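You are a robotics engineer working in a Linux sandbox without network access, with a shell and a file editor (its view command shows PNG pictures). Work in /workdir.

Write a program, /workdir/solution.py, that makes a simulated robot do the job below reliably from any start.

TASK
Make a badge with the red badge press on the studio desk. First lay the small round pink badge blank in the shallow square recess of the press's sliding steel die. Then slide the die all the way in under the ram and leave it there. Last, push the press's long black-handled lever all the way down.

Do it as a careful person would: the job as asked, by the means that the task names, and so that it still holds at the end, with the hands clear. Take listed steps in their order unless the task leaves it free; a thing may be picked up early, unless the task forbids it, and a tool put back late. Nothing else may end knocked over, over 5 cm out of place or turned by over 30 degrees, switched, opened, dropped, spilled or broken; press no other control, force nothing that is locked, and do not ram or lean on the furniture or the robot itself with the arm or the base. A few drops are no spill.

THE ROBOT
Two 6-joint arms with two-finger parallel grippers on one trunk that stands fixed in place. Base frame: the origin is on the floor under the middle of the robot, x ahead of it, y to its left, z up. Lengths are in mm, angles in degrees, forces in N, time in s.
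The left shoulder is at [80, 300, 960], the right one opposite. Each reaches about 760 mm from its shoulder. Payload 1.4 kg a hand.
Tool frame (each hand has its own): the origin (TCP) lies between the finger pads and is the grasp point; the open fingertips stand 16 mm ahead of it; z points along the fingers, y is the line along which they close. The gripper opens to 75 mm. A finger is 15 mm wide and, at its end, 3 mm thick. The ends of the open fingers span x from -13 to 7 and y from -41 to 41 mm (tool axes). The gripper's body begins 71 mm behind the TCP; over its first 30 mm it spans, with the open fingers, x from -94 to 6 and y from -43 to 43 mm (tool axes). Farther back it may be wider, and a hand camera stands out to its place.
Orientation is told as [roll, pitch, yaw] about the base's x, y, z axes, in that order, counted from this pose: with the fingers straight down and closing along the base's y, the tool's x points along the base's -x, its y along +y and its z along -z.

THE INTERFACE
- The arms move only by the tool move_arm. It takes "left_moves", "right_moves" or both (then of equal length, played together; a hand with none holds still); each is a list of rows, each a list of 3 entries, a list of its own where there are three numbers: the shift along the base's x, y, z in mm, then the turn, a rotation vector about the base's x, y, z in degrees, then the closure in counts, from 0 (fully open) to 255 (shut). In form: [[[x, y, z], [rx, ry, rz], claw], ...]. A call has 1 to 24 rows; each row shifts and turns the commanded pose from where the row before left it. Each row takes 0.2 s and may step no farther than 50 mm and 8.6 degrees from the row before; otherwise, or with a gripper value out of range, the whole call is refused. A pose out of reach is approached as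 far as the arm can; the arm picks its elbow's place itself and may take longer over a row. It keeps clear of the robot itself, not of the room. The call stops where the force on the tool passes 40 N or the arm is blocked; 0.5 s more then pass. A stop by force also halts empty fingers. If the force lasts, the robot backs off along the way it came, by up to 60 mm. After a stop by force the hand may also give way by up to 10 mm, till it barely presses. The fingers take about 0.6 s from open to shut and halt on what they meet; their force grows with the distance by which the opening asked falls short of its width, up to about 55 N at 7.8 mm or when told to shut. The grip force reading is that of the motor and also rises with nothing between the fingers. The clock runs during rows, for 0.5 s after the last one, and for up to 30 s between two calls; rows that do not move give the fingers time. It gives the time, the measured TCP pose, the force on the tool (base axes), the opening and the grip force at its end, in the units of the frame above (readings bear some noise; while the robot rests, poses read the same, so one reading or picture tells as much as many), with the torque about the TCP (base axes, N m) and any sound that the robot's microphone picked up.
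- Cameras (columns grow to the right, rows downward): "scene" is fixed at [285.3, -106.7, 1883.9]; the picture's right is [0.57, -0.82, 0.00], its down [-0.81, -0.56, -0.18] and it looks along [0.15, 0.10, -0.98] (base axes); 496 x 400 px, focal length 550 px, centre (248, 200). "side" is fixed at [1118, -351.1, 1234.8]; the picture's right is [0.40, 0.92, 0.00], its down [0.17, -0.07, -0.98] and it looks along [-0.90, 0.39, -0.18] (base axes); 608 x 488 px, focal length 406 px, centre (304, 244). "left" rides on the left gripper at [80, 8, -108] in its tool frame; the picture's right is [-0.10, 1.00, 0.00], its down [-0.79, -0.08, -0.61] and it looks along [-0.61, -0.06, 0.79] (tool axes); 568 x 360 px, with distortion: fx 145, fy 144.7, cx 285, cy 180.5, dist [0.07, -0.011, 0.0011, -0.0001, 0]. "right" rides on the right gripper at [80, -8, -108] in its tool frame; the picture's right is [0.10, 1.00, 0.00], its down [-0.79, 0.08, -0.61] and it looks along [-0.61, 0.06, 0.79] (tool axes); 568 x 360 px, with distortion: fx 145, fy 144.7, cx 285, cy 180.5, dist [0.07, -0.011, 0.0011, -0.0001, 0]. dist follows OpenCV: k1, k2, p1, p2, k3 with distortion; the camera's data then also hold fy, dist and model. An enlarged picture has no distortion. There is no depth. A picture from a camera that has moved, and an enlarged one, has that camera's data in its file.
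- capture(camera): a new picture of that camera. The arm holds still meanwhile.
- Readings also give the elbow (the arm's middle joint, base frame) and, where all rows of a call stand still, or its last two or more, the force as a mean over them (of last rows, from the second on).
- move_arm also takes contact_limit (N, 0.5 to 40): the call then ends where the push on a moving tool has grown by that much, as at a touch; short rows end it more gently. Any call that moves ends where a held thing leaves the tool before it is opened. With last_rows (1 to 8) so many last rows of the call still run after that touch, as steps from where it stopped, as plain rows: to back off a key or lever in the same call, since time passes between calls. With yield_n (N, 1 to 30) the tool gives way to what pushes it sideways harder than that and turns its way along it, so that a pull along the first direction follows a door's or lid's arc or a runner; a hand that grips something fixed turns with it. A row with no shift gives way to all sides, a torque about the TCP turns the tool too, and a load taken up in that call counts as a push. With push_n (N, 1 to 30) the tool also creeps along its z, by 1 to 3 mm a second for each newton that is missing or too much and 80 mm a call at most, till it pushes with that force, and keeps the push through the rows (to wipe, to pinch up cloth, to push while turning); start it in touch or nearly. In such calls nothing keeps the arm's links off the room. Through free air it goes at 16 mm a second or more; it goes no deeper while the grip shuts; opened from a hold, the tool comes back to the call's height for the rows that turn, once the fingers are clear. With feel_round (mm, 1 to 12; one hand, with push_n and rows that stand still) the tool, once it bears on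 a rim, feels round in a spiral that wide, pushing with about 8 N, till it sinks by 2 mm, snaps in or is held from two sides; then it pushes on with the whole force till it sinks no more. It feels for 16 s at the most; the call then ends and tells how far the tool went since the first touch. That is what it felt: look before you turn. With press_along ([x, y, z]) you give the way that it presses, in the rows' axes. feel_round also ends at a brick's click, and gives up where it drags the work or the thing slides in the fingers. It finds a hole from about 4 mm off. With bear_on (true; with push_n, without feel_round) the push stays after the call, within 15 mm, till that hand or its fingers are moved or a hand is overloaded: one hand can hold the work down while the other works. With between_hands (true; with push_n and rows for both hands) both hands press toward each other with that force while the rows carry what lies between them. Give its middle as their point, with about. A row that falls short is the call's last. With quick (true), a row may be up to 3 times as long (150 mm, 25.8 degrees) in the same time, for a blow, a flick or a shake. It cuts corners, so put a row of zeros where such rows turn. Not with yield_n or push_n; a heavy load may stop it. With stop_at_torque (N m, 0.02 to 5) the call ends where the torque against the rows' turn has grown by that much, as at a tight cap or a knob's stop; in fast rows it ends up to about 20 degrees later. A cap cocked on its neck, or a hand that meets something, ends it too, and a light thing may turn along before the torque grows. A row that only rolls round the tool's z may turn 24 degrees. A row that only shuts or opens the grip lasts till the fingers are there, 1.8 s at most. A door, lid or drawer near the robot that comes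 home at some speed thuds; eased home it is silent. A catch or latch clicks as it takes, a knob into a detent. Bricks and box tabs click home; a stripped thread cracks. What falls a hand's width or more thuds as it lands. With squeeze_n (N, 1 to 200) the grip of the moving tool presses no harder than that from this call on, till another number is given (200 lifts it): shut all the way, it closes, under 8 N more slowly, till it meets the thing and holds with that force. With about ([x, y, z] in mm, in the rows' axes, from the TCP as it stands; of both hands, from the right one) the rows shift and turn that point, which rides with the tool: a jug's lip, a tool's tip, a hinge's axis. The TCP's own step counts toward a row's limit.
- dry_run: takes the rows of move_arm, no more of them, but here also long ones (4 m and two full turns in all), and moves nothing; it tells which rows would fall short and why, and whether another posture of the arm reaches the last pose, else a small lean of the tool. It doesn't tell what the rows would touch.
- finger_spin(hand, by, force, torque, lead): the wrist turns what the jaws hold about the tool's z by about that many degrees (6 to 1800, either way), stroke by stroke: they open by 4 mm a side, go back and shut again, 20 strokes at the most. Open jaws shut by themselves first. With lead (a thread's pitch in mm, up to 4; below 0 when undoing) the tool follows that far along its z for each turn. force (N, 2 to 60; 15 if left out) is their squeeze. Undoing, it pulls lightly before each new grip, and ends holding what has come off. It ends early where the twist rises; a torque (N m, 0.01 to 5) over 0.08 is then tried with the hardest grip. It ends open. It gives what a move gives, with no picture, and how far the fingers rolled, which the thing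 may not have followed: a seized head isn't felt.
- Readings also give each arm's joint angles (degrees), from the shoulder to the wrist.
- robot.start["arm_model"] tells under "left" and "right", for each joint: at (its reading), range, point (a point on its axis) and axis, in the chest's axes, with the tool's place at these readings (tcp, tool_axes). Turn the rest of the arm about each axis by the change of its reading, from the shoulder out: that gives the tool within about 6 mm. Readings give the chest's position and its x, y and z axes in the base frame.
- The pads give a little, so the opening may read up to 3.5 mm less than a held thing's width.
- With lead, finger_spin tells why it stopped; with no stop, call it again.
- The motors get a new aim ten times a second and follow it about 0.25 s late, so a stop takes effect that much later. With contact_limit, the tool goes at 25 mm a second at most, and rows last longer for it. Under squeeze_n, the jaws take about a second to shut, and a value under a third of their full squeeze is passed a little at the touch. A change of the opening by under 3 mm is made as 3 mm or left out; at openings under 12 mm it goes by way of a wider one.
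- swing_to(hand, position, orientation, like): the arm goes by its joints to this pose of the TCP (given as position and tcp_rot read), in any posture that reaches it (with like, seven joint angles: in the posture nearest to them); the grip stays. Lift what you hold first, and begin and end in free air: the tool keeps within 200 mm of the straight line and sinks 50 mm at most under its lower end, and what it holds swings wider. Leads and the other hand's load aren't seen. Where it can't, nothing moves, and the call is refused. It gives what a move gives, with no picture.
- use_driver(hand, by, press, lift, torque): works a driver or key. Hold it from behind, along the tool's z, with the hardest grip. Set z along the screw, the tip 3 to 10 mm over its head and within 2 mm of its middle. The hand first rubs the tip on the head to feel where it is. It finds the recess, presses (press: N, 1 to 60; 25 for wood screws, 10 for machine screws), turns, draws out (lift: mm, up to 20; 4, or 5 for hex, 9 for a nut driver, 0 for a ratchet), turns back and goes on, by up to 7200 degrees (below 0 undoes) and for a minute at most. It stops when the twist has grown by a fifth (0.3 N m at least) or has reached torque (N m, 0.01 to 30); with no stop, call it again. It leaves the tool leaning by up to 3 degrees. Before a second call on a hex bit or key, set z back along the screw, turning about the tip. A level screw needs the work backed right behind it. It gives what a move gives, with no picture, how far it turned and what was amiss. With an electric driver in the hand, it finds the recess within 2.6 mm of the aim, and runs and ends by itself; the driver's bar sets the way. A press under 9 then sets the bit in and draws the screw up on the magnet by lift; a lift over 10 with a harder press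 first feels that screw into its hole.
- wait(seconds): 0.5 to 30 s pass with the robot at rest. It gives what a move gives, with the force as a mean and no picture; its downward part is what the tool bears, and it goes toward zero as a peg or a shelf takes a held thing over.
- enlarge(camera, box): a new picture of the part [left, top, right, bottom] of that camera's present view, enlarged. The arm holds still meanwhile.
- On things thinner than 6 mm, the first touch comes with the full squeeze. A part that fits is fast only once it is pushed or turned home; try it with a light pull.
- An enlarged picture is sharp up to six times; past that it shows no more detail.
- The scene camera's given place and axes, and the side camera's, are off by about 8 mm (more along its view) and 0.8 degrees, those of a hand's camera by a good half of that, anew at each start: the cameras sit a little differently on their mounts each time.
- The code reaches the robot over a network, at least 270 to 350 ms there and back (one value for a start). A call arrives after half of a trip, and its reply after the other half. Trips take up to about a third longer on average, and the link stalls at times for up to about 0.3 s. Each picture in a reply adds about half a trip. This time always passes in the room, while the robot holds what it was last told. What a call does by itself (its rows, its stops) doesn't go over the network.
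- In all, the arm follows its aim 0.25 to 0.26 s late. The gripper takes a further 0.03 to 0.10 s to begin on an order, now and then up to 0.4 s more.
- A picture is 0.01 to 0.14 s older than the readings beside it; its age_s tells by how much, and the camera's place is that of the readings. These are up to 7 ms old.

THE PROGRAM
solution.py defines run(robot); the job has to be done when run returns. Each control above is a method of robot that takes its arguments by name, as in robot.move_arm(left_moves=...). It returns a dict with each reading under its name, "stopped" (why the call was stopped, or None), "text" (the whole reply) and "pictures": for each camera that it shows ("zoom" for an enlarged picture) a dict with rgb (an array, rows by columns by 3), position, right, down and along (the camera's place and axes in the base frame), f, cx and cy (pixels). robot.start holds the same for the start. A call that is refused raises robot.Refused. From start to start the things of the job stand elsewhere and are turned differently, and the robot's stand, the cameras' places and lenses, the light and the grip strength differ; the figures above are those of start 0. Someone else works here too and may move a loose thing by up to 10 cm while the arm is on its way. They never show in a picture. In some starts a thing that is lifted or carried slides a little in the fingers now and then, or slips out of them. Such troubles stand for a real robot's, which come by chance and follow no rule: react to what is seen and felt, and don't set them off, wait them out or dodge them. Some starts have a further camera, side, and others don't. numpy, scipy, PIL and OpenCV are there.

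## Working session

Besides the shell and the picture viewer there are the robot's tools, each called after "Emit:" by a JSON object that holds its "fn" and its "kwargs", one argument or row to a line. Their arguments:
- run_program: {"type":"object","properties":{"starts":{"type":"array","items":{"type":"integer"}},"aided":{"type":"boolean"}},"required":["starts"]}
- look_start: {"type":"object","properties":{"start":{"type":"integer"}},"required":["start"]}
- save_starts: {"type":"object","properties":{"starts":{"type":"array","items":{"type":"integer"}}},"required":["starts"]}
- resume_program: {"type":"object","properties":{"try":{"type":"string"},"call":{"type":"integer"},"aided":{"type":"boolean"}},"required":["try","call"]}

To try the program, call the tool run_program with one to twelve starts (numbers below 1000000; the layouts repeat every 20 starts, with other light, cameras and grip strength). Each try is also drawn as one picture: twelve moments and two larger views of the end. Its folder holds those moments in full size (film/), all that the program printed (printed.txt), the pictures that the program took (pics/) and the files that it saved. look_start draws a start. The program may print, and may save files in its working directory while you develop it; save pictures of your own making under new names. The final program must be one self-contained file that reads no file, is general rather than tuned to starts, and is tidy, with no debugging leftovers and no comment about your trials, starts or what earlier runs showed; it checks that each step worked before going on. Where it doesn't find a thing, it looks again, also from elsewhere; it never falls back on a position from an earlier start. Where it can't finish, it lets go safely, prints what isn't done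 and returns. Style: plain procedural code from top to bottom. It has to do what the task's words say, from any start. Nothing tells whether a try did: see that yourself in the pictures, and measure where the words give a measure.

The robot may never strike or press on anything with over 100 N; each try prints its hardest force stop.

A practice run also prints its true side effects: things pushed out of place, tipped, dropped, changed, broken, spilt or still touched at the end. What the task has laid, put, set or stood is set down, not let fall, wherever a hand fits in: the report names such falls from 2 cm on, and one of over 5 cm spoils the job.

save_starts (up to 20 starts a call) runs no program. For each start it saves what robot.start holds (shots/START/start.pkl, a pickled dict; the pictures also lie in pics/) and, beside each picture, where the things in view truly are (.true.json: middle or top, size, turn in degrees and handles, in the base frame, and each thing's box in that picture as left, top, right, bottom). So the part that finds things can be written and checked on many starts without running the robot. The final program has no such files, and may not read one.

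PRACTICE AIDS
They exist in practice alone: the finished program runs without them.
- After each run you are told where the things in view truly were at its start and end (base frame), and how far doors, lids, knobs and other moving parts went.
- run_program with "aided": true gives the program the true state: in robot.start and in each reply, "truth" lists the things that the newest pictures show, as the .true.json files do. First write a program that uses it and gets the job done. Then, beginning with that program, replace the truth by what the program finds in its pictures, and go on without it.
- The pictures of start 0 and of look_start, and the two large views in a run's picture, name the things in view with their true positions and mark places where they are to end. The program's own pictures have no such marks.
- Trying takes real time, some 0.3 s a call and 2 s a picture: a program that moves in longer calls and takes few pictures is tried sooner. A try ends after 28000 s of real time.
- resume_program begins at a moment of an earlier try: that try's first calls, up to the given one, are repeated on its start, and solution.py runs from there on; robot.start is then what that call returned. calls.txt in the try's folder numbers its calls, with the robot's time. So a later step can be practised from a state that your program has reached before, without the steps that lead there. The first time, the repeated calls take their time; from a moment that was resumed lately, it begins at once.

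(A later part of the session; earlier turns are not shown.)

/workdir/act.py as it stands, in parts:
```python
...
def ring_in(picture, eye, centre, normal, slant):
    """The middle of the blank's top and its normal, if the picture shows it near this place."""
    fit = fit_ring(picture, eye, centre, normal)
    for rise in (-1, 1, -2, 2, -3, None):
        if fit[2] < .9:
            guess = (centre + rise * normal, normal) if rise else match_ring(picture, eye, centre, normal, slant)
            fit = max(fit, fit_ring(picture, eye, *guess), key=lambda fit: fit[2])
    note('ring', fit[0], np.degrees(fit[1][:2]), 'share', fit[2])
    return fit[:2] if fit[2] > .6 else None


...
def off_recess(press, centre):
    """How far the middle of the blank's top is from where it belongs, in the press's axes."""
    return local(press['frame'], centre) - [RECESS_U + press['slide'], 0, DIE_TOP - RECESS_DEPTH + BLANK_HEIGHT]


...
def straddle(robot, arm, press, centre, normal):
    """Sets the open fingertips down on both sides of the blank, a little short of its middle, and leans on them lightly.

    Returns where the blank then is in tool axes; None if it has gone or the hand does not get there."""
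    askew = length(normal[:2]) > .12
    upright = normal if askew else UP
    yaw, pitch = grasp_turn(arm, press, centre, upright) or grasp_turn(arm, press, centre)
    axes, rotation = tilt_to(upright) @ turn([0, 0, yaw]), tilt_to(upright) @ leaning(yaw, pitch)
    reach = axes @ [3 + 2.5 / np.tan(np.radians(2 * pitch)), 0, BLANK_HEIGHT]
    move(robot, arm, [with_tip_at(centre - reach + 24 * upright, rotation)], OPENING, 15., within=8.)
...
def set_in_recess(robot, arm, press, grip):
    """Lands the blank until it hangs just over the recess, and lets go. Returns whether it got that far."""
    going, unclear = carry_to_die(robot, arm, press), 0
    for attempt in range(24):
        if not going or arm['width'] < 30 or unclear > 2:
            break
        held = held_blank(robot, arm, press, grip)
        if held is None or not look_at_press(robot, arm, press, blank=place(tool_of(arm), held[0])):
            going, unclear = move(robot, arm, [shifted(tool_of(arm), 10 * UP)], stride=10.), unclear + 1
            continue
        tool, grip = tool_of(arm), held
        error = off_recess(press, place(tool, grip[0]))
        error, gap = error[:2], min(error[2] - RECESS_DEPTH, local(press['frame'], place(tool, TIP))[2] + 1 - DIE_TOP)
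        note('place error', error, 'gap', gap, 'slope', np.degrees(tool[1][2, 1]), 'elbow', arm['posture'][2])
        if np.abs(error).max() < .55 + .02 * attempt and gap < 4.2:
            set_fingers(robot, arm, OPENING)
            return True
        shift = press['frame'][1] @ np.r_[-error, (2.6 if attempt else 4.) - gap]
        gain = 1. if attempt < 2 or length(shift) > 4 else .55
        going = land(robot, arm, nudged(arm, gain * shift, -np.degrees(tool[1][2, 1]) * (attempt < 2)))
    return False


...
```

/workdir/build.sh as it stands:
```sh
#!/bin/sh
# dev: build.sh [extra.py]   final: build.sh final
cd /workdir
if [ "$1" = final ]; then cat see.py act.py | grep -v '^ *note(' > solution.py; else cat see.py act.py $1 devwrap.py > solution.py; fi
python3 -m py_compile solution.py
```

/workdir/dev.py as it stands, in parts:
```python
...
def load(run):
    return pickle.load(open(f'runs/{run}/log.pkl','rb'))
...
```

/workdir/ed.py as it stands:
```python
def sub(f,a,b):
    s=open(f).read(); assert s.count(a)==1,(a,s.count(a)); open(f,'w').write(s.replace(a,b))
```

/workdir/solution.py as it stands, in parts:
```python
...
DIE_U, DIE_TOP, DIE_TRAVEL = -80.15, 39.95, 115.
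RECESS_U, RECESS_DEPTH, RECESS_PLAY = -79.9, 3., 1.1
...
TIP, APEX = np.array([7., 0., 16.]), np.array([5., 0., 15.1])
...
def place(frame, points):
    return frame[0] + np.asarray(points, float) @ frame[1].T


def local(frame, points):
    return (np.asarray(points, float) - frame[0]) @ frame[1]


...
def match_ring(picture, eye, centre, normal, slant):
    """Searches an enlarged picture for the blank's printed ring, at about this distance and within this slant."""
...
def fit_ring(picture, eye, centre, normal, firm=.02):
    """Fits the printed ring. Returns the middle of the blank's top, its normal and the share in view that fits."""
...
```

Emit:
{"fn": "run_program", "kwargs": {
  "starts": [1031,506,508,509,511,513,517,504,507,510],
  "aided": true
}}

```text
start 1031: the program ran to its end; ended at 231 s after 143 calls; force stops 0; side effects: none; picture: runs/067_start1031/film.png
truly, at the start (base frame, mm): badge blank middle [628.0, 181.0, 747.0], turned 128.0 degrees; badge press die cup top [573.0, -78.0, 782.0], turned -135.0 degrees; badge press die middle [570.0, -75.0, 774.0], slid to 0.0 (shut 0.0, open 115.0); badge press lever middle [628.0, -133.0, 1084.0], turned to -0.0 degrees (shut 0.0, open 55.0); plectrum middle [425.0, -126.0, 746.0], turned -135.0 degrees; badge press ram middle [654.0, -159.0, 845.0], slid to 0.0 (shut 0.0, open 29.0); badge press middle [629.0, -134.0, 840.0], turned -135.0 degrees
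truly, at the end (base frame, mm): badge blank middle [-22486.0, -58761.0, -99998.0], turned 69.0 degrees; badge press die cup top [654.0, -159.0, 782.0], turned -135.0 degrees; badge press die middle [651.0, -156.0, 774.0], slid to 115.0 (shut 0.0, open 115.0); badge press lever middle [628.0, -134.0, 1084.0], turned to -0.0 degrees (shut 0.0, open 55.0); badge press ram middle [654.0, -159.0, 845.0], slid to 0.0 (shut 0.0, open 29.0); plectrum middle [425.0, -126.0, 746.0], turned -135.0 degrees; badge press middle [629.0, -134.0, 840.0], turned -135.0 degrees; keyboard pitch wheel middle [822.0, -56.0, 804.0], turned to -0.0 degrees (shut -40.0, open 40.0); keyboard modulation wheel middle [837.0, -71.0, 804.0], turned to -0.0 degrees (shut -40.0, open 40.0); c two key middle [855.0, -93.0, 798.0], slid to -0.0 (shut 0.0, open 9.0); d two key middle [867.0, -116.0, 798.0], slid to -0.0 (shut 0.0, open 9.0); c sharp two key middle [886.0, -81.0, 804.0], slid to -0.0 (shut 0.0, open 9.0); near monitor speaker middle [870.0, 279.0, 960.0], turned -14.0 degrees; d sharp two key middle [902.0, -98.0, 804.0], slid to -0.0 (shut 0.0, open 9.0); e two key middle [890.0, -129.0, 798.0], slid to -0.0 (shut 0.0, open 9.0)
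truly, parts that move: badge press die slides from 0 (shut) to 115 (open) mm: 0 at the start, 0 to 115 on the way, 115 at the end; badge press lever turns from 0 (shut) to 55 (open) degrees: -0 at the start, -0 to 51.3 on the way, -0 at the end; badge press ram slides from 0 (shut) to 29 (open) mm: 0 at the start, 0 to 27 on the way, 0 at the end; keyboard pitch wheel turns from -40 (shut) to 40 (open) degrees: -0 at the start, -0 to -0 on the way, -0 at the end; keyboard modulation wheel turns from -40 (shut) to 40 (open) degrees: -0 at the start, -0 to -0 on the way, -0 at the end; c two key slides from 0 (shut) to 9 (open) mm: -0 at the start, -0 to -0 on the way, -0 at the end; d two key slides from 0 (shut) to 9 (open) mm: -0 at the start, -0 to -0 on the way, -0 at the end; c sharp two key slides from 0 (shut) to 9 (open) mm: -0 at the start, -0 to -0 on the way, -0 at the end
Done: the blank lies in the recess, the die is in and the lever has been all the way down.

start 506: the program ran to its end; ended at 206 s after 128 calls; force stops 0; side effects: none; picture: runs/067_start506/film.png
truly, at the start (base frame, mm): badge blank middle [583.0, 89.0, 747.0], turned -159.0 degrees; badge press die cup top [537.0, -113.0, 782.0], turned -135.0 degrees; badge press die middle [534.0, -110.0, 774.0], slid to 0.0 (shut 0.0, open 115.0); badge press lever middle [593.0, -169.0, 1084.0], turned to -0.0 degrees (shut 0.0, open 55.0); plectrum middle [389.0, -162.0, 746.0], turned -135.0 degrees; badge press ram middle [619.0, -194.0, 845.0], slid to 0.0 (shut 0.0, open 29.0); badge press middle [594.0, -170.0, 840.0], turned -135.0 degrees; near monitor speaker middle [834.0, 244.0, 960.0], turned -14.0 degrees; keyboard pitch wheel middle [787.0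, -91.0, 804.0], turned to -0.0 degrees (shut -40.0, open 40.0)
truly, at the end (base frame, mm): badge blank middle [-22521.0, -58796.0, -99998.0], turned 160.0 degrees; badge press die cup top [618.0, -194.0, 782.0], turned -135.0 degrees; badge press die middle [615.0, -190.0, 774.0], slid to 115.0 (shut 0.0, open 115.0); badge press lever middle [592.0, -168.0, 1084.0], turned to -0.0 degrees (shut 0.0, open 55.0); badge press ram middle [618.0, -194.0, 845.0], slid to 0.0 (shut 0.0, open 29.0); plectrum middle [389.0, -162.0, 746.0], turned -135.0 degrees; badge press middle [593.0, -169.0, 840.0], turned -135.0 degrees; keyboard pitch wheel middle [787.0, -91.0, 804.0], turned to -0.0 degrees (shut -40.0, open 40.0); keyboard modulation wheel middle [802.0, -106.0, 804.0], turned to -0.0 degrees (shut -40.0, open 40.0); c two key middle [819.0, -129.0, 798.0], slid to -0.0 (shut 0.0, open 9.0); d two key middle [832.0, -152.0, 798.0], slid to -0.0 (shut 0.0, open 9.0); c sharp two key middle [850.0, -116.0, 804.0], slid to -0.0 (shut 0.0, open 9.0); near monitor speaker middle [834.0, 244.0, 960.0], turned -14.0 degrees
truly, parts that move: badge press die slides from 0 (shut) to 115 (open) mm: 0 at the start, 0 to 115 on the way, 115 at the end; badge press lever turns from 0 (shut) to 55 (open) degrees: -0 at the start, -0 to 51.3 on the way, -0 at the end; badge press ram slides from 0 (shut) to 29 (open) mm: 0 at the start, 0 to 27 on the way, 0 at the end; keyboard pitch wheel turns from -40 (shut) to 40 (open) degrees: -0 at the start, -0 to -0 on the way, -0 at the end; keyboard modulation wheel turns from -40 (shut) to 40 (open) degrees: -0 at the start, -0 to -0 on the way, -0 at the end; c two key slides from 0 (shut) to 9 (open) mm: -0 at the start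, -0 to -0 on the way, -0 at the end; d two key slides from 0 (shut) to 9 (open) mm: -0 at the start, -0 to -0 on the way, -0 at the end; c sharp two key slides from 0 (shut) to 9 (open) mm: -0 at the start, -0 to -0 on the way, -0 at the end
Done: the blank lies in the recess, the die is in and the lever has been all the way down.

start 508: the program ran to its end; ended at 189 s after 118 calls; force stops 0; side effects: none; picture: runs/067_start508/film.png
truly, at the start (base frame, mm): badge blank middle [468.0, -18.0, 747.0], turned -36.0 degrees; badge press die cup top [502.0, -148.0, 782.0], turned -135.0 degrees; badge press die middle [499.0, -145.0, 774.0], slid to 0.0 (shut 0.0, open 115.0); badge press lever middle [558.0, -204.0, 1084.0], turned to -0.0 degrees (shut 0.0, open 55.0); plectrum middle [354.0, -197.0, 746.0], turned -135.0 degrees; badge press ram middle [583.0, -230.0, 845.0], slid to 0.0 (shut 0.0, open 29.0); badge press middle [559.0, -205.0, 840.0], turned -135.0 degrees; keyboard pitch wheel middle [752.0, -127.0, 804.0], turned to -0.0 degrees (shut -40.0, open 40.0); keyboard modulation wheel middle [767.0, -141.0, 804.0], turned to -0.0 degrees (shut -40.0, open 40.0); c two key middle [784.0, -164.0, 798.0], slid to -0.0 (shut 0.0, open 9.0); near monitor speaker middle [799.0, 209.0, 960.0], turned -14.0 degrees; d two key middle [796.0, -187.0, 798.0], slid to -0.0 (shut 0.0, open 9.0); speaker wedge middle [793.0, 183.0, 781.0], turned -14.0 degrees; e two key middle [819.0, -199.0, 798.0], slid to -0.0 (shut 0.0, open 9.0); c sharp two key middle [815.0, -152.0, 804.0], slid to -0.0 (shut 0.0, open 9.0)
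truly, at the end (base frame, mm): badge blank middle [-22557.0, -58831.0, -99998.0], turned -62.0 degrees; badge press die cup top [581.0, -227.0, 782.0], turned -134.0 degrees; badge press die middle [578.0, -224.0, 774.0], slid to 115.0 (shut 0.0, open 115.0); badge press lever middle [555.0, -202.0, 1084.0], turned to -0.0 degrees (shut 0.0, open 55.0); badge press ram middle [581.0, -227.0, 845.0], slid to 0.0 (shut 0.0, open 29.0); plectrum middle [354.0, -197.0, 746.0], turned -135.0 degrees; badge press middle [556.0, -203.0, 840.0], turned -134.0 degrees; keyboard pitch wheel middle [752.0, -127.0, 804.0], turned to -0.0 degrees (shut -40.0, open 40.0); keyboard modulation wheel middle [767.0, -141.0, 804.0], turned to -0.0 degrees (shut -40.0, open 40.0); c two key middle [784.0, -164.0, 798.0], slid to -0.0 (shut 0.0, open 9.0); d two key middle [796.0, -187.0, 798.0], slid to -0.0 (shut 0.0, open 9.0); c sharp two key middle [815.0, -152.0, 804.0], slid to -0.0 (shut 0.0, open 9.0); near monitor speaker middle [799.0, 209.0, 960.0], turned -14.0 degrees
truly, parts that move: badge press die slides from 0 (shut) to 115 (open) mm: 0 at the start, 0 to 115 on the way, 115 at the end; badge press lever turns from 0 (shut) to 55 (open) degrees: -0 at the start, -0 to 51.3 on the way, -0 at the end; badge press ram slides from 0 (shut) to 29 (open) mm: 0 at the start, 0 to 27 on the way, 0 at the end; keyboard pitch wheel turns from -40 (shut) to 40 (open) degrees: -0 at the start, -0 to -0 on the way, -0 at the end; keyboard modulation wheel turns from -40 (shut) to 40 (open) degrees: -0 at the start, -0 to -0 on the way, -0 at the end; c two key slides from 0 (shut) to 9 (open) mm: -0 at the start, -0 to -0 on the way, -0 at the end; d two key slides from 0 (shut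) to 9 (open) mm: -0 at the start, -0 to -0 on the way, -0 at the end; e two key slides from 0 (shut) to 9 (open) mm: -0 at the start, -0 to -0 on the way, -0 at the end
Done: the blank lies in the recess, the die is in and the lever has been all the way down.

start 509: the program ran to its end; ended at 184 s after 119 calls; force stops 0; side effects: none; picture: runs/067_start509/film.png
truly, at the start (base frame, mm): badge blank middle [508.0, 69.0, 747.0], turned -28.0 degrees; badge press die cup top [502.0, -148.0, 782.0], turned -135.0 degrees; badge press die middle [499.0, -145.0, 774.0], slid to 0.0 (shut 0.0, open 115.0); badge press lever middle [558.0, -204.0, 1084.0], turned to -0.0 degrees (shut 0.0, open 55.0); plectrum middle [354.0, -197.0, 746.0], turned -135.0 degrees; badge press ram middle [583.0, -230.0, 845.0], slid to 0.0 (shut 0.0, open 29.0); badge press middle [559.0, -205.0, 840.0], turned -135.0 degrees; keyboard pitch wheel middle [752.0, -127.0, 804.0], turned to -0.0 degrees (shut -40.0, open 40.0); keyboard modulation wheel middle [767.0, -141.0, 804.0], turned to -0.0 degrees (shut -40.0, open 40.0); c two key middle [784.0, -164.0, 798.0], slid to -0.0 (shut 0.0, open 9.0); near monitor speaker middle [799.0, 209.0, 960.0], turned -14.0 degrees; d two key middle [796.0, -187.0, 798.0], slid to -0.0 (shut 0.0, open 9.0); speaker wedge middle [793.0, 183.0, 781.0], turned -14.0 degrees; e two key middle [819.0, -199.0, 798.0], slid to -0.0 (shut 0.0, open 9.0); c sharp two key middle [815.0, -152.0, 804.0], slid to -0.0 (shut 0.0, open 9.0)
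truly, at the end (base frame, mm): badge blank middle [-22557.0, -58831.0, -99998.0], turned -64.0 degrees; badge press die cup top [577.0, -223.0, 782.0], turned -134.0 degrees; badge press die middle [574.0, -220.0, 774.0], slid to 115.0 (shut 0.0, open 115.0); badge press lever middle [551.0, -198.0, 1084.0], turned to -0.0 degrees (shut 0.0, open 55.0); badge press ram middle [577.0, -223.0, 845.0], slid to 0.0 (shut 0.0, open 29.0); plectrum middle [354.0, -197.0, 746.0], turned -135.0 degrees; badge press middle [552.0, -199.0, 840.0], turned -134.0 degrees; keyboard pitch wheel middle [752.0, -127.0, 804.0], turned to -0.0 degrees (shut -40.0, open 40.0); keyboard modulation wheel middle [767.0, -141.0, 804.0], turned to -0.0 degrees (shut -40.0, open 40.0); c two key middle [784.0, -164.0, 798.0], slid to -0.0 (shut 0.0, open 9.0); d two key middle [796.0, -187.0, 798.0], slid to -0.0 (shut 0.0, open 9.0); c sharp two key middle [815.0, -152.0, 804.0], slid to -0.0 (shut 0.0, open 9.0); near monitor speaker middle [799.0, 209.0, 960.0], turned -14.0 degrees
truly, parts that move: badge press die slides from 0 (shut) to 115 (open) mm: 0 at the start, 0 to 115 on the way, 115 at the end; badge press lever turns from 0 (shut) to 55 (open) degrees: -0 at the start, -0 to 51.3 on the way, -0 at the end; badge press ram slides from 0 (shut) to 29 (open) mm: 0 at the start, 0 to 27 on the way, 0 at the end; keyboard pitch wheel turns from -40 (shut) to 40 (open) degrees: -0 at the start, -0 to -0 on the way, -0 at the end; keyboard modulation wheel turns from -40 (shut) to 40 (open) degrees: -0 at the start, -0 to -0 on the way, -0 at the end; c two key slides from 0 (shut) to 9 (open) mm: -0 at the start, -0 to -0 on the way, -0 at the end; d two key slides from 0 (shut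) to 9 (open) mm: -0 at the start, -0 to -0 on the way, -0 at the end; e two key slides from 0 (shut) to 9 (open) mm: -0 at the start, -0 to -0 on the way, -0 at the end
Done: the blank lies in the recess, the die is in and the lever has been all the way down.

start 511: the program ran to its end; ended at 175 s after 106 calls; force stops 0; side effects: none; picture: runs/067_start511/film.png
truly, at the start (base frame, mm): badge blank middle [628.0, 181.0, 747.0], turned 128.0 degrees; badge press die cup top [573.0, -78.0, 782.0], turned -135.0 degrees; badge press die middle [570.0, -75.0, 774.0], slid to 0.0 (shut 0.0, open 115.0); badge press lever middle [628.0, -133.0, 1084.0], turned to -0.0 degrees (shut 0.0, open 55.0); plectrum middle [425.0, -126.0, 746.0], turned -135.0 degrees; badge press ram middle [654.0, -159.0, 845.0], slid to 0.0 (shut 0.0, open 29.0); badge press middle [629.0, -134.0, 840.0], turned -135.0 degrees
truly, at the end (base frame, mm): badge blank middle [-22486.0, -58761.0, -99998.0], turned 70.0 degrees; badge press die cup top [654.0, -159.0, 782.0], turned -135.0 degrees; badge press die middle [651.0, -156.0, 774.0], slid to 115.0 (shut 0.0, open 115.0); badge press lever middle [628.0, -134.0, 1084.0], turned to -0.0 degrees (shut 0.0, open 55.0); badge press ram middle [654.0, -159.0, 845.0], slid to 0.0 (shut 0.0, open 29.0); plectrum middle [425.0, -126.0, 746.0], turned -135.0 degrees; badge press middle [629.0, -134.0, 840.0], turned -135.0 degrees; keyboard pitch wheel middle [822.0, -56.0, 804.0], turned to -0.0 degrees (shut -40.0, open 40.0); keyboard modulation wheel middle [837.0, -71.0, 804.0], turned to -0.0 degrees (shut -40.0, open 40.0); c two key middle [855.0, -93.0, 798.0], slid to -0.0 (shut 0.0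, open 9.0); d two key middle [867.0, -116.0, 798.0], slid to -0.0 (shut 0.0, open 9.0); c sharp two key middle [886.0, -81.0, 804.0], slid to -0.0 (shut 0.0, open 9.0); near monitor speaker middle [870.0, 279.0, 960.0], turned -14.0 degrees; d sharp two key middle [902.0, -98.0, 804.0], slid to -0.0 (shut 0.0, open 9.0); e two key middle [890.0, -129.0, 798.0], slid to -0.0 (shut 0.0, open 9.0)
truly, parts that move: badge press die slides from 0 (shut) to 115 (open) mm: 0 at the start, 0 to 115 on the way, 115 at the end; badge press lever turns from 0 (shut) to 55 (open) degrees: -0 at the start, -0 to 51.3 on the way, -0 at the end; badge press ram slides from 0 (shut) to 29 (open) mm: 0 at the start, 0 to 27 on the way, 0 at the end; keyboard pitch wheel turns from -40 (shut) to 40 (open) degrees: -0 at the start, -0 to -0 on the way, -0 at the end; keyboard modulation wheel turns from -40 (shut) to 40 (open) degrees: -0 at the start, -0 to -0 on the way, -0 at the end; c two key slides from 0 (shut) to 9 (open) mm: -0 at the start, -0 to -0 on the way, -0 at the end; d two key slides from 0 (shut) to 9 (open) mm: -0 at the start, -0 to -0 on the way, -0 at the end; c sharp two key slides from 0 (shut) to 9 (open) mm: -0 at the start, -0 to -0 on the way, -0 at the end
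Done: the blank lies in the recess, the die is in and the lever has been all the way down.

start 513: the program ran to its end; ended at 191 s after 111 calls; force stops 0; side effects: none; picture: runs/067_start513/film.png
truly, at the start (base frame, mm): badge blank middle [573.0, 112.0, 747.0], turned -20.0 degrees; badge press die cup top [502.0, -78.0, 782.0], turned -135.0 degrees; badge press die middle [499.0, -75.0, 774.0], slid to 0.0 (shut 0.0, open 115.0); badge press lever middle [558.0, -133.0, 1084.0], turned to -0.0 degrees (shut 0.0, open 55.0); plectrum middle [354.0, -126.0, 746.0], turned -135.0 degrees; badge press ram middle [583.0, -159.0, 845.0], slid to 0.0 (shut 0.0, open 29.0); badge press middle [559.0, -134.0, 840.0], turned -135.0 degrees; near monitor speaker middle [799.0, 279.0, 960.0], turned -14.0 degrees; speaker wedge middle [793.0, 254.0, 781.0], turned -14.0 degrees; space bar middle [768.0, -474.0, 764.0], slid to -0.0 (shut 0.0, open 2.0); keyboard pitch wheel middle [752.0, -56.0, 804.0], turned to -0.0 degrees (shut -40.0, open 40.0); keyboard modulation wheel middle [767.0, -71.0, 804.0], turned to -0.0 degrees (shut -40.0, open 40.0); c two key middle [784.0, -93.0, 798.0], slid to -0.0 (shut 0.0, open 9.0); d two key middle [796.0, -116.0, 798.0], slid to -0.0 (shut 0.0, open 9.0)
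truly, at the end (base frame, mm): badge blank middle [-22557.0, -58761.0, -99998.0], turned -65.0 degrees; badge press die cup top [583.0, -159.0, 782.0], turned -135.0 degrees; badge press die middle [580.0, -156.0, 774.0], slid to 115.0 (shut 0.0, open 115.0); badge press lever middle [558.0, -133.0, 1084.0], turned to -0.0 degrees (shut 0.0, open 55.0); badge press ram middle [583.0, -159.0, 845.0], slid to 0.0 (shut 0.0, open 29.0); plectrum middle [354.0, -126.0, 746.0], turned -135.0 degrees; badge press middle [559.0, -134.0, 840.0], turned -135.0 degrees; keyboard pitch wheel middle [752.0, -56.0, 804.0], turned to -0.0 degrees (shut -40.0, open 40.0); keyboard modulation wheel middle [767.0, -71.0, 804.0], turned to -0.0 degrees (shut -40.0, open 40.0); c two key middle [784.0, -93.0, 798.0], slid to -0.0 (shut 0.0, open 9.0); d two key middle [796.0, -116.0, 798.0], slid to -0.0 (shut 0.0, open 9.0); c sharp two key middle [815.0, -81.0, 804.0], slid to -0.0 (shut 0.0, open 9.0); near monitor speaker middle [799.0, 279.0, 960.0], turned -14.0 degrees
truly, parts that move: badge press die slides from 0 (shut) to 115 (open) mm: 0 at the start, 0 to 115 on the way, 115 at the end; badge press lever turns from 0 (shut) to 55 (open) degrees: -0 at the start, -0 to 51.3 on the way, -0 at the end; badge press ram slides from 0 (shut) to 29 (open) mm: 0 at the start, 0 to 27 on the way, 0 at the end; space bar slides from 0 (shut) to 2 (open) mm: -0 at the start, -0 to -0 on the way, -0 at the end; keyboard pitch wheel turns from -40 (shut) to 40 (open) degrees: -0 at the start, -0 to -0 on the way, -0 at the end; keyboard modulation wheel turns from -40 (shut) to 40 (open) degrees: -0 at the start, -0 to -0 on the way, -0 at the end; c two key slides from 0 (shut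) to 9 (open) mm: -0 at the start, -0 to -0 on the way, -0 at the end; d two key slides from 0 (shut) to 9 (open) mm: -0 at the start, -0 to -0 on the way, -0 at the end
Done: the blank lies in the recess, the die is in and the lever has been all the way down.

start 517: the program ran to its end; ended at 185 s after 117 calls; force stops 0; side effects: none; picture: runs/067_start517/film.png
truly, at the start (base frame, mm): badge blank middle [605.0, 119.0, 747.0], turned -177.0 degrees; badge press die cup top [573.0, -78.0, 782.0], turned -135.0 degrees; badge press die middle [570.0, -75.0, 774.0], slid to 0.0 (shut 0.0, open 115.0); badge press lever middle [628.0, -133.0, 1084.0], turned to -0.0 degrees (shut 0.0, open 55.0); plectrum middle [425.0, -126.0, 746.0], turned -135.0 degrees; badge press ram middle [654.0, -159.0, 845.0], slid to 0.0 (shut 0.0, open 29.0); badge press middle [629.0, -134.0, 840.0], turned -135.0 degrees
truly, at the end (base frame, mm): badge blank middle [-22486.0, -58761.0, -99998.0], turned 136.0 degrees; badge press die cup top [654.0, -159.0, 782.0], turned -135.0 degrees; badge press die middle [651.0, -156.0, 774.0], slid to 115.0 (shut 0.0, open 115.0); badge press lever middle [628.0, -133.0, 1084.0], turned to -0.0 degrees (shut 0.0, open 55.0); badge press ram middle [654.0, -159.0, 845.0], slid to 0.0 (shut 0.0, open 29.0); plectrum middle [425.0, -126.0, 746.0], turned -135.0 degrees; badge press middle [629.0, -134.0, 840.0], turned -135.0 degrees; keyboard pitch wheel middle [822.0, -56.0, 804.0], turned to -0.0 degrees (shut -40.0, open 40.0); keyboard modulation wheel middle [837.0, -71.0, 804.0], turned to -0.0 degrees (shut -40.0, open 40.0); c two key middle [855.0, -93.0, 798.0], slid to -0.0 (shut 0.0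, open 9.0); d two key middle [867.0, -116.0, 798.0], slid to -0.0 (shut 0.0, open 9.0); c sharp two key middle [886.0, -81.0, 804.0], slid to -0.0 (shut 0.0, open 9.0); near monitor speaker middle [870.0, 279.0, 960.0], turned -14.0 degrees; d sharp two key middle [902.0, -98.0, 804.0], slid to -0.0 (shut 0.0, open 9.0); e two key middle [890.0, -129.0, 798.0], slid to -0.0 (shut 0.0, open 9.0)
truly, parts that move: badge press die slides from 0 (shut) to 115 (open) mm: 0 at the start, 0 to 115 on the way, 115 at the end; badge press lever turns from 0 (shut) to 55 (open) degrees: -0 at the start, -0 to 51.3 on the way, -0 at the end; badge press ram slides from 0 (shut) to 29 (open) mm: 0 at the start, 0 to 27 on the way, 0 at the end; keyboard pitch wheel turns from -40 (shut) to 40 (open) degrees: -0 at the start, -0 to -0 on the way, -0 at the end; keyboard modulation wheel turns from -40 (shut) to 40 (open) degrees: -0 at the start, -0 to -0 on the way, -0 at the end; c two key slides from 0 (shut) to 9 (open) mm: -0 at the start, -0 to -0 on the way, -0 at the end; d two key slides from 0 (shut) to 9 (open) mm: -0 at the start, -0 to -0 on the way, -0 at the end; c sharp two key slides from 0 (shut) to 9 (open) mm: -0 at the start, -0 to -0 on the way, -0 at the end
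Done: the blank lies in the recess, the die is in and the lever has been all the way down.

start 504: the program ran to its end; ended at 188 s after 116 calls; force stops 0; side effects: none; picture: runs/067_start504/film.png
truly, at the start (base frame, mm): badge blank middle [513.0, 114.0, 747.0], turned -107.0 degrees; badge press die cup top [537.0, -113.0, 782.0], turned -135.0 degrees; badge press die middle [534.0, -110.0, 774.0], slid to 0.0 (shut 0.0, open 115.0); badge press lever middle [593.0, -169.0, 1084.0], turned to -0.0 degrees (shut 0.0, open 55.0); plectrum middle [389.0, -162.0, 746.0], turned -135.0 degrees; badge press ram middle [619.0, -194.0, 845.0], slid to 0.0 (shut 0.0, open 29.0); badge press middle [594.0, -170.0, 840.0], turned -135.0 degrees; near monitor speaker middle [834.0, 244.0, 960.0], turned -14.0 degrees
truly, at the end (base frame, mm): badge blank middle [-22521.0, -58796.0, -99998.0], turned -149.0 degrees; badge press die cup top [619.0, -194.0, 782.0], turned -135.0 degrees; badge press die middle [615.0, -191.0, 774.0], slid to 115.0 (shut 0.0, open 115.0); badge press lever middle [593.0, -169.0, 1084.0], turned to -0.0 degrees (shut 0.0, open 55.0); badge press ram middle [619.0, -194.0, 845.0], slid to 0.0 (shut 0.0, open 29.0); plectrum middle [389.0, -162.0, 746.0], turned -135.0 degrees; badge press middle [594.0, -170.0, 840.0], turned -135.0 degrees; keyboard pitch wheel middle [787.0, -91.0, 804.0], turned to -0.0 degrees (shut -40.0, open 40.0); keyboard modulation wheel middle [802.0, -106.0, 804.0], turned to -0.0 degrees (shut -40.0, open 40.0); c two key middle [819.0, -129.0, 798.0], slid to -0.0 (shut 0.0, open 9.0); d two key middle [832.0, -152.0, 798.0], slid to -0.0 (shut 0.0, open 9.0); c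 sharp two key middle [850.0, -116.0, 804.0], slid to -0.0 (shut 0.0, open 9.0); near monitor speaker middle [834.0, 244.0, 960.0], turned -14.0 degrees
truly, parts that move: badge press die slides from 0 (shut) to 115 (open) mm: 0 at the start, 0 to 115 on the way, 115 at the end; badge press lever turns from 0 (shut) to 55 (open) degrees: -0 at the start, -0 to 51.3 on the way, -0 at the end; badge press ram slides from 0 (shut) to 29 (open) mm: 0 at the start, 0 to 27 on the way, 0 at the end; keyboard pitch wheel turns from -40 (shut) to 40 (open) degrees: -0 at the start, -0 to -0 on the way, -0 at the end; keyboard modulation wheel turns from -40 (shut) to 40 (open) degrees: -0 at the start, -0 to -0 on the way, -0 at the end; c two key slides from 0 (shut) to 9 (open) mm: -0 at the start, -0 to -0 on the way, -0 at the end; d two key slides from 0 (shut) to 9 (open) mm: -0 at the start, -0 to -0 on the way, -0 at the end; c sharp two key slides from 0 (shut) to 9 (open) mm: -0 at the start, -0 to -0 on the way, -0 at the end
Done: the blank lies in the recess, the die is in and the lever has been all the way down.

start 507: the program ran to its end; ended at 169 s after 100 calls; force stops 0; side effects: none; picture: runs/067_start507/film.png
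truly, at the start (base frame, mm): badge blank middle [556.0, 105.0, 747.0], turned -167.0 degrees; badge press die cup top [467.0, -113.0, 782.0], turned -135.0 degrees; badge press die middle [463.0, -110.0, 774.0], slid to 0.0 (shut 0.0, open 115.0); badge press lever middle [522.0, -169.0, 1084.0], turned to -0.0 degrees (shut 0.0, open 55.0); badge press ram middle [548.0, -194.0, 845.0], slid to 0.0 (shut 0.0, open 29.0); badge press middle [523.0, -170.0, 840.0], turned -135.0 degrees; plectrum middle [319.0, -162.0, 746.0], turned -135.0 degrees; near monitor speaker middle [764.0, 244.0, 960.0], turned -14.0 degrees; speaker wedge middle [757.0, 218.0, 781.0], turned -14.0 degrees; keyboard pitch wheel middle [716.0, -91.0, 804.0], turned to -0.0 degrees (shut -40.0, open 40.0); keyboard modulation wheel middle [731.0, -106.0, 804.0], turned to -0.0 degrees (shut -40.0, open 40.0); c two key middle [748.0, -129.0, 798.0], slid to -0.0 (shut 0.0, open 9.0); d two key middle [761.0, -152.0, 798.0], slid to -0.0 (shut 0.0, open 9.0); e two key middle [784.0, -164.0, 798.0], slid to -0.0 (shut 0.0, open 9.0); f two key middle [798.0, -178.0, 798.0], slid to -0.0 (shut 0.0, open 9.0); c sharp two key middle [780.0, -116.0, 804.0], slid to -0.0 (shut 0.0, open 9.0)
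truly, at the end (base frame, mm): badge blank middle [-22592.0, -58796.0, -99998.0], turned 149.0 degrees; badge press die cup top [548.0, -194.0, 782.0], turned -135.0 degrees; badge press die middle [545.0, -191.0, 774.0], slid to 115.0 (shut 0.0, open 115.0); badge press lever middle [522.0, -169.0, 1084.0], turned to -0.0 degrees (shut 0.0, open 55.0); badge press ram middle [548.0, -194.0, 845.0], slid to 0.0 (shut 0.0, open 29.0); plectrum middle [319.0, -162.0, 746.0], turned -135.0 degrees; badge press middle [523.0, -170.0, 840.0], turned -135.0 degrees; keyboard pitch wheel middle [716.0, -91.0, 804.0], turned to -0.0 degrees (shut -40.0, open 40.0); keyboard modulation wheel middle [731.0, -106.0, 804.0], turned to -0.0 degrees (shut -40.0, open 40.0); c two key middle [748.0, -129.0, 798.0], slid to -0.0 (shut 0.0, open 9.0); d two key middle [761.0, -152.0, 798.0], slid to -0.0 (shut 0.0, open 9.0); c sharp two key middle [780.0, -116.0, 804.0], slid to -0.0 (shut 0.0, open 9.0); near monitor speaker middle [764.0, 244.0, 960.0], turned -14.0 degrees
truly, parts that move: badge press die slides from 0 (shut) to 115 (open) mm: 0 at the start, 0 to 115 on the way, 115 at the end; badge press lever turns from 0 (shut) to 55 (open) degrees: -0 at the start, -0 to 51.3 on the way, -0 at the end; badge press ram slides from 0 (shut) to 29 (open) mm: 0 at the start, 0 to 27 on the way, 0 at the end; keyboard pitch wheel turns from -40 (shut) to 40 (open) degrees: -0 at the start, -0 to -0 on the way, -0 at the end; keyboard modulation wheel turns from -40 (shut) to 40 (open) degrees: -0 at the start, -0 to -0 on the way, -0 at the end; c two key slides from 0 (shut) to 9 (open) mm: -0 at the start, -0 to -0 on the way, -0 at the end; d two key slides from 0 (shut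) to 9 (open) mm: -0 at the start, -0 to -0 on the way, -0 at the end; e two key slides from 0 (shut) to 9 (open) mm: -0 at the start, -0 to -0 on the way, -0 at the end
Done: the blank lies in the recess, the die is in and the lever has been all the way down.

start 510: the program ran to its end; ended at 169 s after 101 calls; force stops 0; side effects: none; picture: runs/067_start510/film.png
truly, at the start (base frame, mm): badge blank middle [441.0, 123.0, 747.0], turned -159.0 degrees; badge press die cup top [502.0, -78.0, 782.0], turned -135.0 degrees; badge press die middle [499.0, -75.0, 774.0], slid to 0.0 (shut 0.0, open 115.0); badge press lever middle [558.0, -133.0, 1084.0], turned to -0.0 degrees (shut 0.0, open 55.0); plectrum middle [354.0, -126.0, 746.0], turned -135.0 degrees; badge press ram middle [583.0, -159.0, 845.0], slid to 0.0 (shut 0.0, open 29.0); badge press middle [559.0, -134.0, 840.0], turned -135.0 degrees; near monitor speaker middle [799.0, 279.0, 960.0], turned -14.0 degrees; speaker wedge middle [793.0, 254.0, 781.0], turned -14.0 degrees; space bar middle [768.0, -474.0, 764.0], slid to -0.0 (shut 0.0, open 2.0); keyboard pitch wheel middle [752.0, -56.0, 804.0], turned to -0.0 degrees (shut -40.0, open 40.0); keyboard modulation wheel middle [767.0, -71.0, 804.0], turned to -0.0 degrees (shut -40.0, open 40.0); c two key middle [784.0, -93.0, 798.0], slid to -0.0 (shut 0.0, open 9.0); d two key middle [796.0, -116.0, 798.0], slid to -0.0 (shut 0.0, open 9.0)
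truly, at the end (base frame, mm): badge blank middle [-22557.0, -58761.0, -99998.0], turned 160.0 degrees; badge press die cup top [583.0, -159.0, 782.0], turned -135.0 degrees; badge press die middle [580.0, -156.0, 774.0], slid to 115.0 (shut 0.0, open 115.0); badge press lever middle [558.0, -133.0, 1084.0], turned to -0.0 degrees (shut 0.0, open 55.0); badge press ram middle [583.0, -159.0, 845.0], slid to 0.0 (shut 0.0, open 29.0); plectrum middle [354.0, -126.0, 746.0], turned -135.0 degrees; badge press middle [559.0, -134.0, 840.0], turned -135.0 degrees; keyboard pitch wheel middle [752.0, -56.0, 804.0], turned to -0.0 degrees (shut -40.0, open 40.0); keyboard modulation wheel middle [767.0, -71.0, 804.0], turned to -0.0 degrees (shut -40.0, open 40.0); c two key middle [784.0, -93.0, 798.0], slid to -0.0 (shut 0.0, open 9.0); d two key middle [796.0, -116.0, 798.0], slid to -0.0 (shut 0.0, open 9.0); c sharp two key middle [815.0, -81.0, 804.0], slid to -0.0 (shut 0.0, open 9.0); near monitor speaker middle [799.0, 279.0, 960.0], turned -14.0 degrees
truly, parts that move: badge press die slides from 0 (shut) to 115 (open) mm: 0 at the start, 0 to 115 on the way, 115 at the end; badge press lever turns from 0 (shut) to 55 (open) degrees: -0 at the start, -0 to 51.3 on the way, -0 at the end; badge press ram slides from 0 (shut) to 29 (open) mm: 0 at the start, 0 to 27 on the way, 0 at the end; space bar slides from 0 (shut) to 2 (open) mm: -0 at the start, -0 to -0 on the way, -0 at the end; keyboard pitch wheel turns from -40 (shut) to 40 (open) degrees: -0 at the start, -0 to -0 on the way, -0 at the end; keyboard modulation wheel turns from -40 (shut) to 40 (open) degrees: -0 at the start, -0 to -0 on the way, -0 at the end; c two key slides from 0 (shut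) to 9 (open) mm: -0 at the start, -0 to -0 on the way, -0 at the end; d two key slides from 0 (shut) to 9 (open) mm: -0 at the start, -0 to -0 on the way, -0 at the end
Done: the blank lies in the recess, the die is in and the lever has been all the way down.
```

```bash
cd /workdir && cp act.py act_v11.py && cp see.py see_v11.py && for r in runs/067_*; do echo "$r closed: $(grep ' closed ' $r/out.txt | awk '{printf "%s ",$3}') places: $(grep -c 'place error' $r/out.txt) stops: $(grep -c '!!' $r/out.txt) $(grep -m1 ' held ' $r/out.txt | cut -d' ' -f2-5) seat: $(grep ' seat ' $r/out.txt | tail -1 | cut -d' ' -f3-)"; done; grep -A3 -B1 '!!' runs/067_start1031/out.txt | cut -c1-130 | head -12; grep -E 'bear|truth' runs/067_start509/out.txt | tail -22 | cut -c1-150
```

```text
runs/067_start1031 closed: 37.10  places: 15 stops: 0 held [-3.18 -0.16 -2.01] seat: [0.12 0.76 0.72] tilt 0.09
runs/067_start504 closed: 37.50  places: 4 stops: 1 held [-3.85 0.03 -2.66] seat: [-0.01 -0.61 0.71] tilt 0.15
runs/067_start506 closed: 37.00  places: 10 stops: 0 held [-5.59 -0.16 -1.75] seat: [0.09 -0.17 0.28] tilt 0.05
runs/067_start507 closed: 37.80  places: 3 stops: 0 held [-4.54 -0.04 -2.44] seat: [-0.45 -0.26 0.73] tilt 0.11
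runs/067_start508 closed: 38.00  places: 7 stops: 0 held [-5.07 -0.18 -1.93] seat: [-0.48 0.19 0.79] tilt 0.06
runs/067_start509 closed: 38.00  places: 4 stops: 0 held [-4.59 -0.02 -2.66] seat: [-0.72 -0.47 0.83] tilt 0.11
runs/067_start510 closed: 36.80  places: 3 stops: 0 held [-4.48 -0.09 -2.46] seat: [0.55 0.54 0.60] tilt 0.17
runs/067_start511 closed: 36.80  places: 3 stops: 0 held [-7.06 -0.23 -0.53] seat: [-0.04 0.50 0.42] tilt 0.09
runs/067_start513 closed: 37.80  places: 4 stops: 0 held [-4.20 -0.19 -1.98] seat: [-0.67 0.88 0.83] tilt 0.06
runs/067_start517 closed: 37.20  places: 3 stops: 0 held [-3.42 -0.15 -3.42] seat: [-0.50 0.60 0.71] tilt 0.12
#97   truth 139.30 [583.0, -230.0, 784.0] 0 115.00 10.70 [559.0, -205.0, 840.0]
#98   truth 140.60 [583.0, -230.0, 784.0] 0 115.00 15.70 [559.0, -205.0, 840.0]
#99   truth 141.80 [583.0, -230.0, 784.0] 0 115.00 20.90 [559.0, -205.0, 840.0]
#100   truth 143.10 [583.0, -230.0, 784.0] 0 115.00 26.40 [559.0, -205.0, 840.0]
#101   truth 144.30 [583.0, -230.0, 784.0] 0 115.00 30.60 [559.0, -205.0, 840.0]
#102   truth 145.50 [583.0, -230.0, 784.0] 0 115.00 35.20 [559.0, -205.0, 840.0]
#103   truth 146.70 [583.0, -230.0, 784.0] 0 115.00 39.90 [559.0, -205.0, 840.0]
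#104   truth 147.90 [583.0, -230.0, 784.0] 0 115.00 46.00 [559.0, -205.0, 840.0]
#106   truth 151.20 [583.0, -230.0, 784.0] 0 115.00 48.50 [559.0, -205.0, 840.0]
#106 bear 9.72 5.81 9.02 [-1.07 5.94 -11.00] [5.90 -8.27 -3.66] [21.6, 19.2]
#107   truth 153.30 [583.0, -230.0, 784.0] 0 115.00 51.20 [559.0, -205.0, 840.0]
#107 bear 12.72 9.56 14.24 [-1.77 6.74 -22.90] [4.90 -7.77 -16.06] [21.6, 19.2]
#108 bear 15.72 16.41 16.83 [-2.07 8.24 -24.60] [5.40 -8.17 -17.96] [21.6, 19.2]
#109   truth 157.40 [583.0, -230.0, 784.0] 0 115.00 51.30 [559.0, -205.0, 840.0]
#109 bear 18.72 17.81 18.53 [-2.27 8.84 -25.40] [5.50 -8.17 -18.26] [21.6, 19.2]
#110 bear 21.72 21.64 19.02 [-2.57 9.34 -25.90] [5.50 -8.17 -18.36] [21.6, 19.2]
#111 bear 24.72 23.72 17.97 [-2.97 9.44 -28.30] [5.50 -8.17 -18.36] [21.6, 19.2]
#112 bear 27.72 23.92 18.34 [-3.97 9.64 -31.80] [5.60 -8.17 -18.46] [21.6, 19.2]
#113 bear 30.72 26.37 18.67 [-5.87 12.34 -38.10] [5.60 -8.37 -18.56] [21.4, 19.2]
#114   truth 170.50 [581.0, -227.0, 784.0] 0 115.00 21.40 [556.0, -203.0, 840.0]
#115   truth 174.30 [576.0, -223.0, 784.0] 0 115.00 -0.00 [552.0, -199.0, 840.0]
#119   truth 184.10 [-22557.0, -58831.0, -99998.0] 0 115.00 -0.00 [552.0, -199.0, 840.0]
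```

```bash
cd /workdir && cat > t68.py <<'E'
import pickle,sys,glob
import numpy as np
A=np.array([[1,1,0],[-1,1,0],[0,0,2**.5]])/2**.5
for f in sorted(glob.glob(f'runs/{sys.argv[1]}*/log.pkl')):
    L=pickle.load(open(f,'rb')); out=[]
    for i,(name,kw,r) in enumerate(L):
        if name=='move_arm' and kw.get('squeeze_n')==24 and 'left_moves' in kw and 'right_moves' in kw:
            t={t['name']:t for t in r.get('truth') or []}
            out.append(f"#{i} n{len(kw['left_moves'])} lev {t.get('badge press lever',{}).get('now')} L{np.round(np.array(r['left_contact_force'])@A).astype(int)} R{np.round(np.array(r['right_contact_force'])@A).astype(int)} w{r['left_gripper_width']:.0f},{r['right_gripper_width']:.0f}")
    back=[l.split('back')[1].strip() for l in open(f.replace('log.pkl','out.txt')) if ' back ' in l]
    print(f.split('/')[1][9:],' | '.join(out),back)
E
python3 t68.py 067; grep -E ' grip |handle' runs/067_start509/out.txt | cut -c1-120; grep -B2 -A2 '!!' runs/067_start504/out.txt | cut -c1-160
```

```text
1031 #138 n24 lev 23.7 L[6 0 0] R[-3 -3  0] w19,21 | #139 n16 lev 2.1 L[-13  -5  -1] R[-1  6  0] w21,22 ['[0.26 0.16 -2.43]', '[-0.98 8.79 -28.98]']
504 #111 n24 lev 25.2 L[ 8 -1  0] R[ 0 -3  0] w20,23 | #112 n15 lev 3.5 L[6 1 2] R[ 6 10  0] w20,23 ['[1.16 2.32 -7.89]', '[-0.04 4.39 -28.27]']
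506 #123 n24 lev 22.4 L[ 4 -2 -1] R[-2  0 -9] w19,19 | #124 n16 lev 1.1 L[0 0 0] R[ 9 17  1] w20,19 ['[4.86 -1.60 -2.29]', '[0.90 2.34 -42.36]']
507 #95 n24 lev 22.2 L[16  0 -1] R[0 0 0] w19,20 | #96 n14 lev 1.2 L[-4 -2  0] R[-3  1 -1] w20,21 ['[8.03 -2.66 -3.85]', '[-4.31 1.81 -22.82]']
508 #113 n24 lev 22.4 L[ 8 -1 -4] R[ 0  2 -8] w19,19 | #114 n15 lev 1.6 L[ 2  0 -1] R[ -5  -1 -16] w20,19 ['[6.56 -2.36 -2.82]', '[-3.82 0.68 -43.16]']
509 #114 n24 lev 21.4 L[23  1  1] R[ 0  1 -3] w19,19 | #115 n15 lev -0.0 L[-11  -1  -4] R[ -5  -4 -13] w20,19 ['[3.00 -1.44 1.78]', '[-3.50 -0.61 -43.20]']
510 #96 n24 lev 23.3 L[9 0 0] R[-1 -1 -1] w20,20 | #97 n14 lev 2.3 L[3 0 0] R[-5 -6 -9] w20,21 ['[3.49 -1.09 -4.82]', '[0.01 0.82 -23.99]']
511 #101 n24 lev 24.6 L[-4 -4 -7] R[-3 -5  0] w19,22 | #102 n16 lev 2.9 L[6 2 2] R[ -7  -3 -10] w20,22 ['[1.97 -0.95 -3.61]', '[-0.87 7.03 -28.96]']
513 #106 n24 lev 23.5 L[11  0 -4] R[ 0 -1 -3] w19,21 | #107 n15 lev 1.5 L[-9 -3 -6] R[-4 -2 -6] w20,21 ['[6.98 -2.51 -5.60]', '[-2.95 -0.24 -23.31]']
517 #112 n24 lev 25.0 L[ 2 -4 -1] R[ 6  9 -1] w20,21 | #113 n16 lev 3.1 L[-13  -5  -3] R[ 4 11 -2] w20,22 ['[0.41 0.16 -5.35]', '[4.81 4.71 -29.11]']
#83 handle was [510.48 -217.08 1125.75]
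#85 handle now [502.21 -212.97 1133.26] skew [-0.06 -1.36 0.58]
#89 grip right [-25.83 -33.23 365.27] 23.40 elbow 52.40
#89 handle was [566.00 -160.88 1125.75]
#91 handle now [567.90 -158.75 1123.18] skew [-0.97 0.71 0.48]
#95 grip left [-17.31 35.32 380.44] 21.90 elbow 45.80
#113   truth 179.50 [618.0, -195.0, 784.0] 0 115.00 -0.00 [594.0, -170.0, 840.0]
#114 back [-0.04 4.39 -28.27]
#115   !! ["right hand out of reach, approached as far as the arm can: row 1 (row 1: the arm can't take that pose from this posture; short by 0.0 mm and"]
#116   truth 188.00 [-22521.0, -58796.0, -99998.0] 0 115.00 -0.00 [594.0, -170.0, 840.0]
```

```bash
cd /workdir && python3 - <<'E'
from ed import sub
f='act.py'
sub(f,"""    fit = fit_ring(picture, eye, centre, normal)
    for rise in (-1, 1, -2, 2, -3, None):
        if fit[2] < .9:
            guess = (centre + rise * normal, normal) if rise else match_ring(picture, eye, centre, normal, slant)
            fit = max(fit, fit_ring(picture, eye, *guess), key=lambda fit: fit[2])
""","""    fits = [fit_ring(picture, eye, centre + rise * normal, normal) for rise in (0, -1, 1, -2, 2, -3)]
    if all(share < .9 for _, _, share in fits):
        fits.append(fit_ring(picture, eye, *match_ring(picture, eye, centre, normal, slant)))
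    fit = max(fits, key=lambda fit: fit[2])
""")
sub(f,"Sets the open fingertips down on both sides of the blank, a little short of its middle, and leans on them lightly.","Sets the open fingertips down on both sides of the blank, just short of its middle, and bears on them lightly.")
sub(f,"""        error = off_recess(press, place(tool, grip[0]))
        error, gap = error[:2], min(error[2] - RECESS_DEPTH, local(press['frame'], place(tool, TIP))[2] + 1 - DIE_TOP)
""","""        offset, tip = off_recess(press, place(tool, grip[0])), local(press['frame'], place(tool, TIP))
        error, gap = offset[:2], min(offset[2] - RECESS_DEPTH, tip[2] + 1 - DIE_TOP)
""")
E
./build.sh final && cp solution.py final_v2.py && cp act.py act_v11.py && awk 'length>121' solution.py | wc -l; grep -c 'note(\|truth\|open(' solution.py; python3 -m pyflakes solution.py 2>&1 | head; diff final_v1.py final_v2.py
```

```text
0
0
python3.13: No module named pyflakes
847,849c847,850
<     fit = fit_ring(picture, eye, centre, normal)
<     if fit[2] < .9:
<         fit = max(fit, fit_ring(picture, eye, *match_ring(picture, eye, centre, normal, slant)), key=lambda fit: fit[2])
---
>     fits = [fit_ring(picture, eye, centre + rise * normal, normal) for rise in (0, -1, 1, -2, 2, -3)]
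>     if all(share < .9 for _, _, share in fits):
>         fits.append(fit_ring(picture, eye, *match_ring(picture, eye, centre, normal, slant)))
>     fit = max(fits, key=lambda fit: fit[2])
995c996
<     """Brings the open fingertips down on both sides of the blank, level with its underside.
---
>     """Sets the open fingertips down on both sides of the blank, just short of its middle, and bears on them lightly.
1002c1003
<     reach = axes @ [2.5 / np.tan(np.radians(2 * pitch)), 0, BLANK_HEIGHT]
---
>     reach = axes @ [3 + 2.5 / np.tan(np.radians(2 * pitch)), 0, BLANK_HEIGHT]
1019c1020,1022
<             return local(tool_of(arm), centre), tool_of(arm)[1].T @ upright
---
>             grip = local(tool_of(arm), centre), tool_of(arm)[1].T @ upright
>             command(robot, arm, [nudged(arm, -5 * upright)], stride=3.)
>             return grip
1114,1115c1117,1118
<         error = off_recess(press, place(tool, grip[0]))[:2]
<         gap = local(press['frame'], place(tool, TIP))[2] - DIE_TOP
---
>         offset, tip = off_recess(press, place(tool, grip[0])), local(press['frame'], place(tool, TIP))
>         error, gap = offset[:2], min(offset[2] - RECESS_DEPTH, tip[2] + 1 - DIE_TOP)
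```

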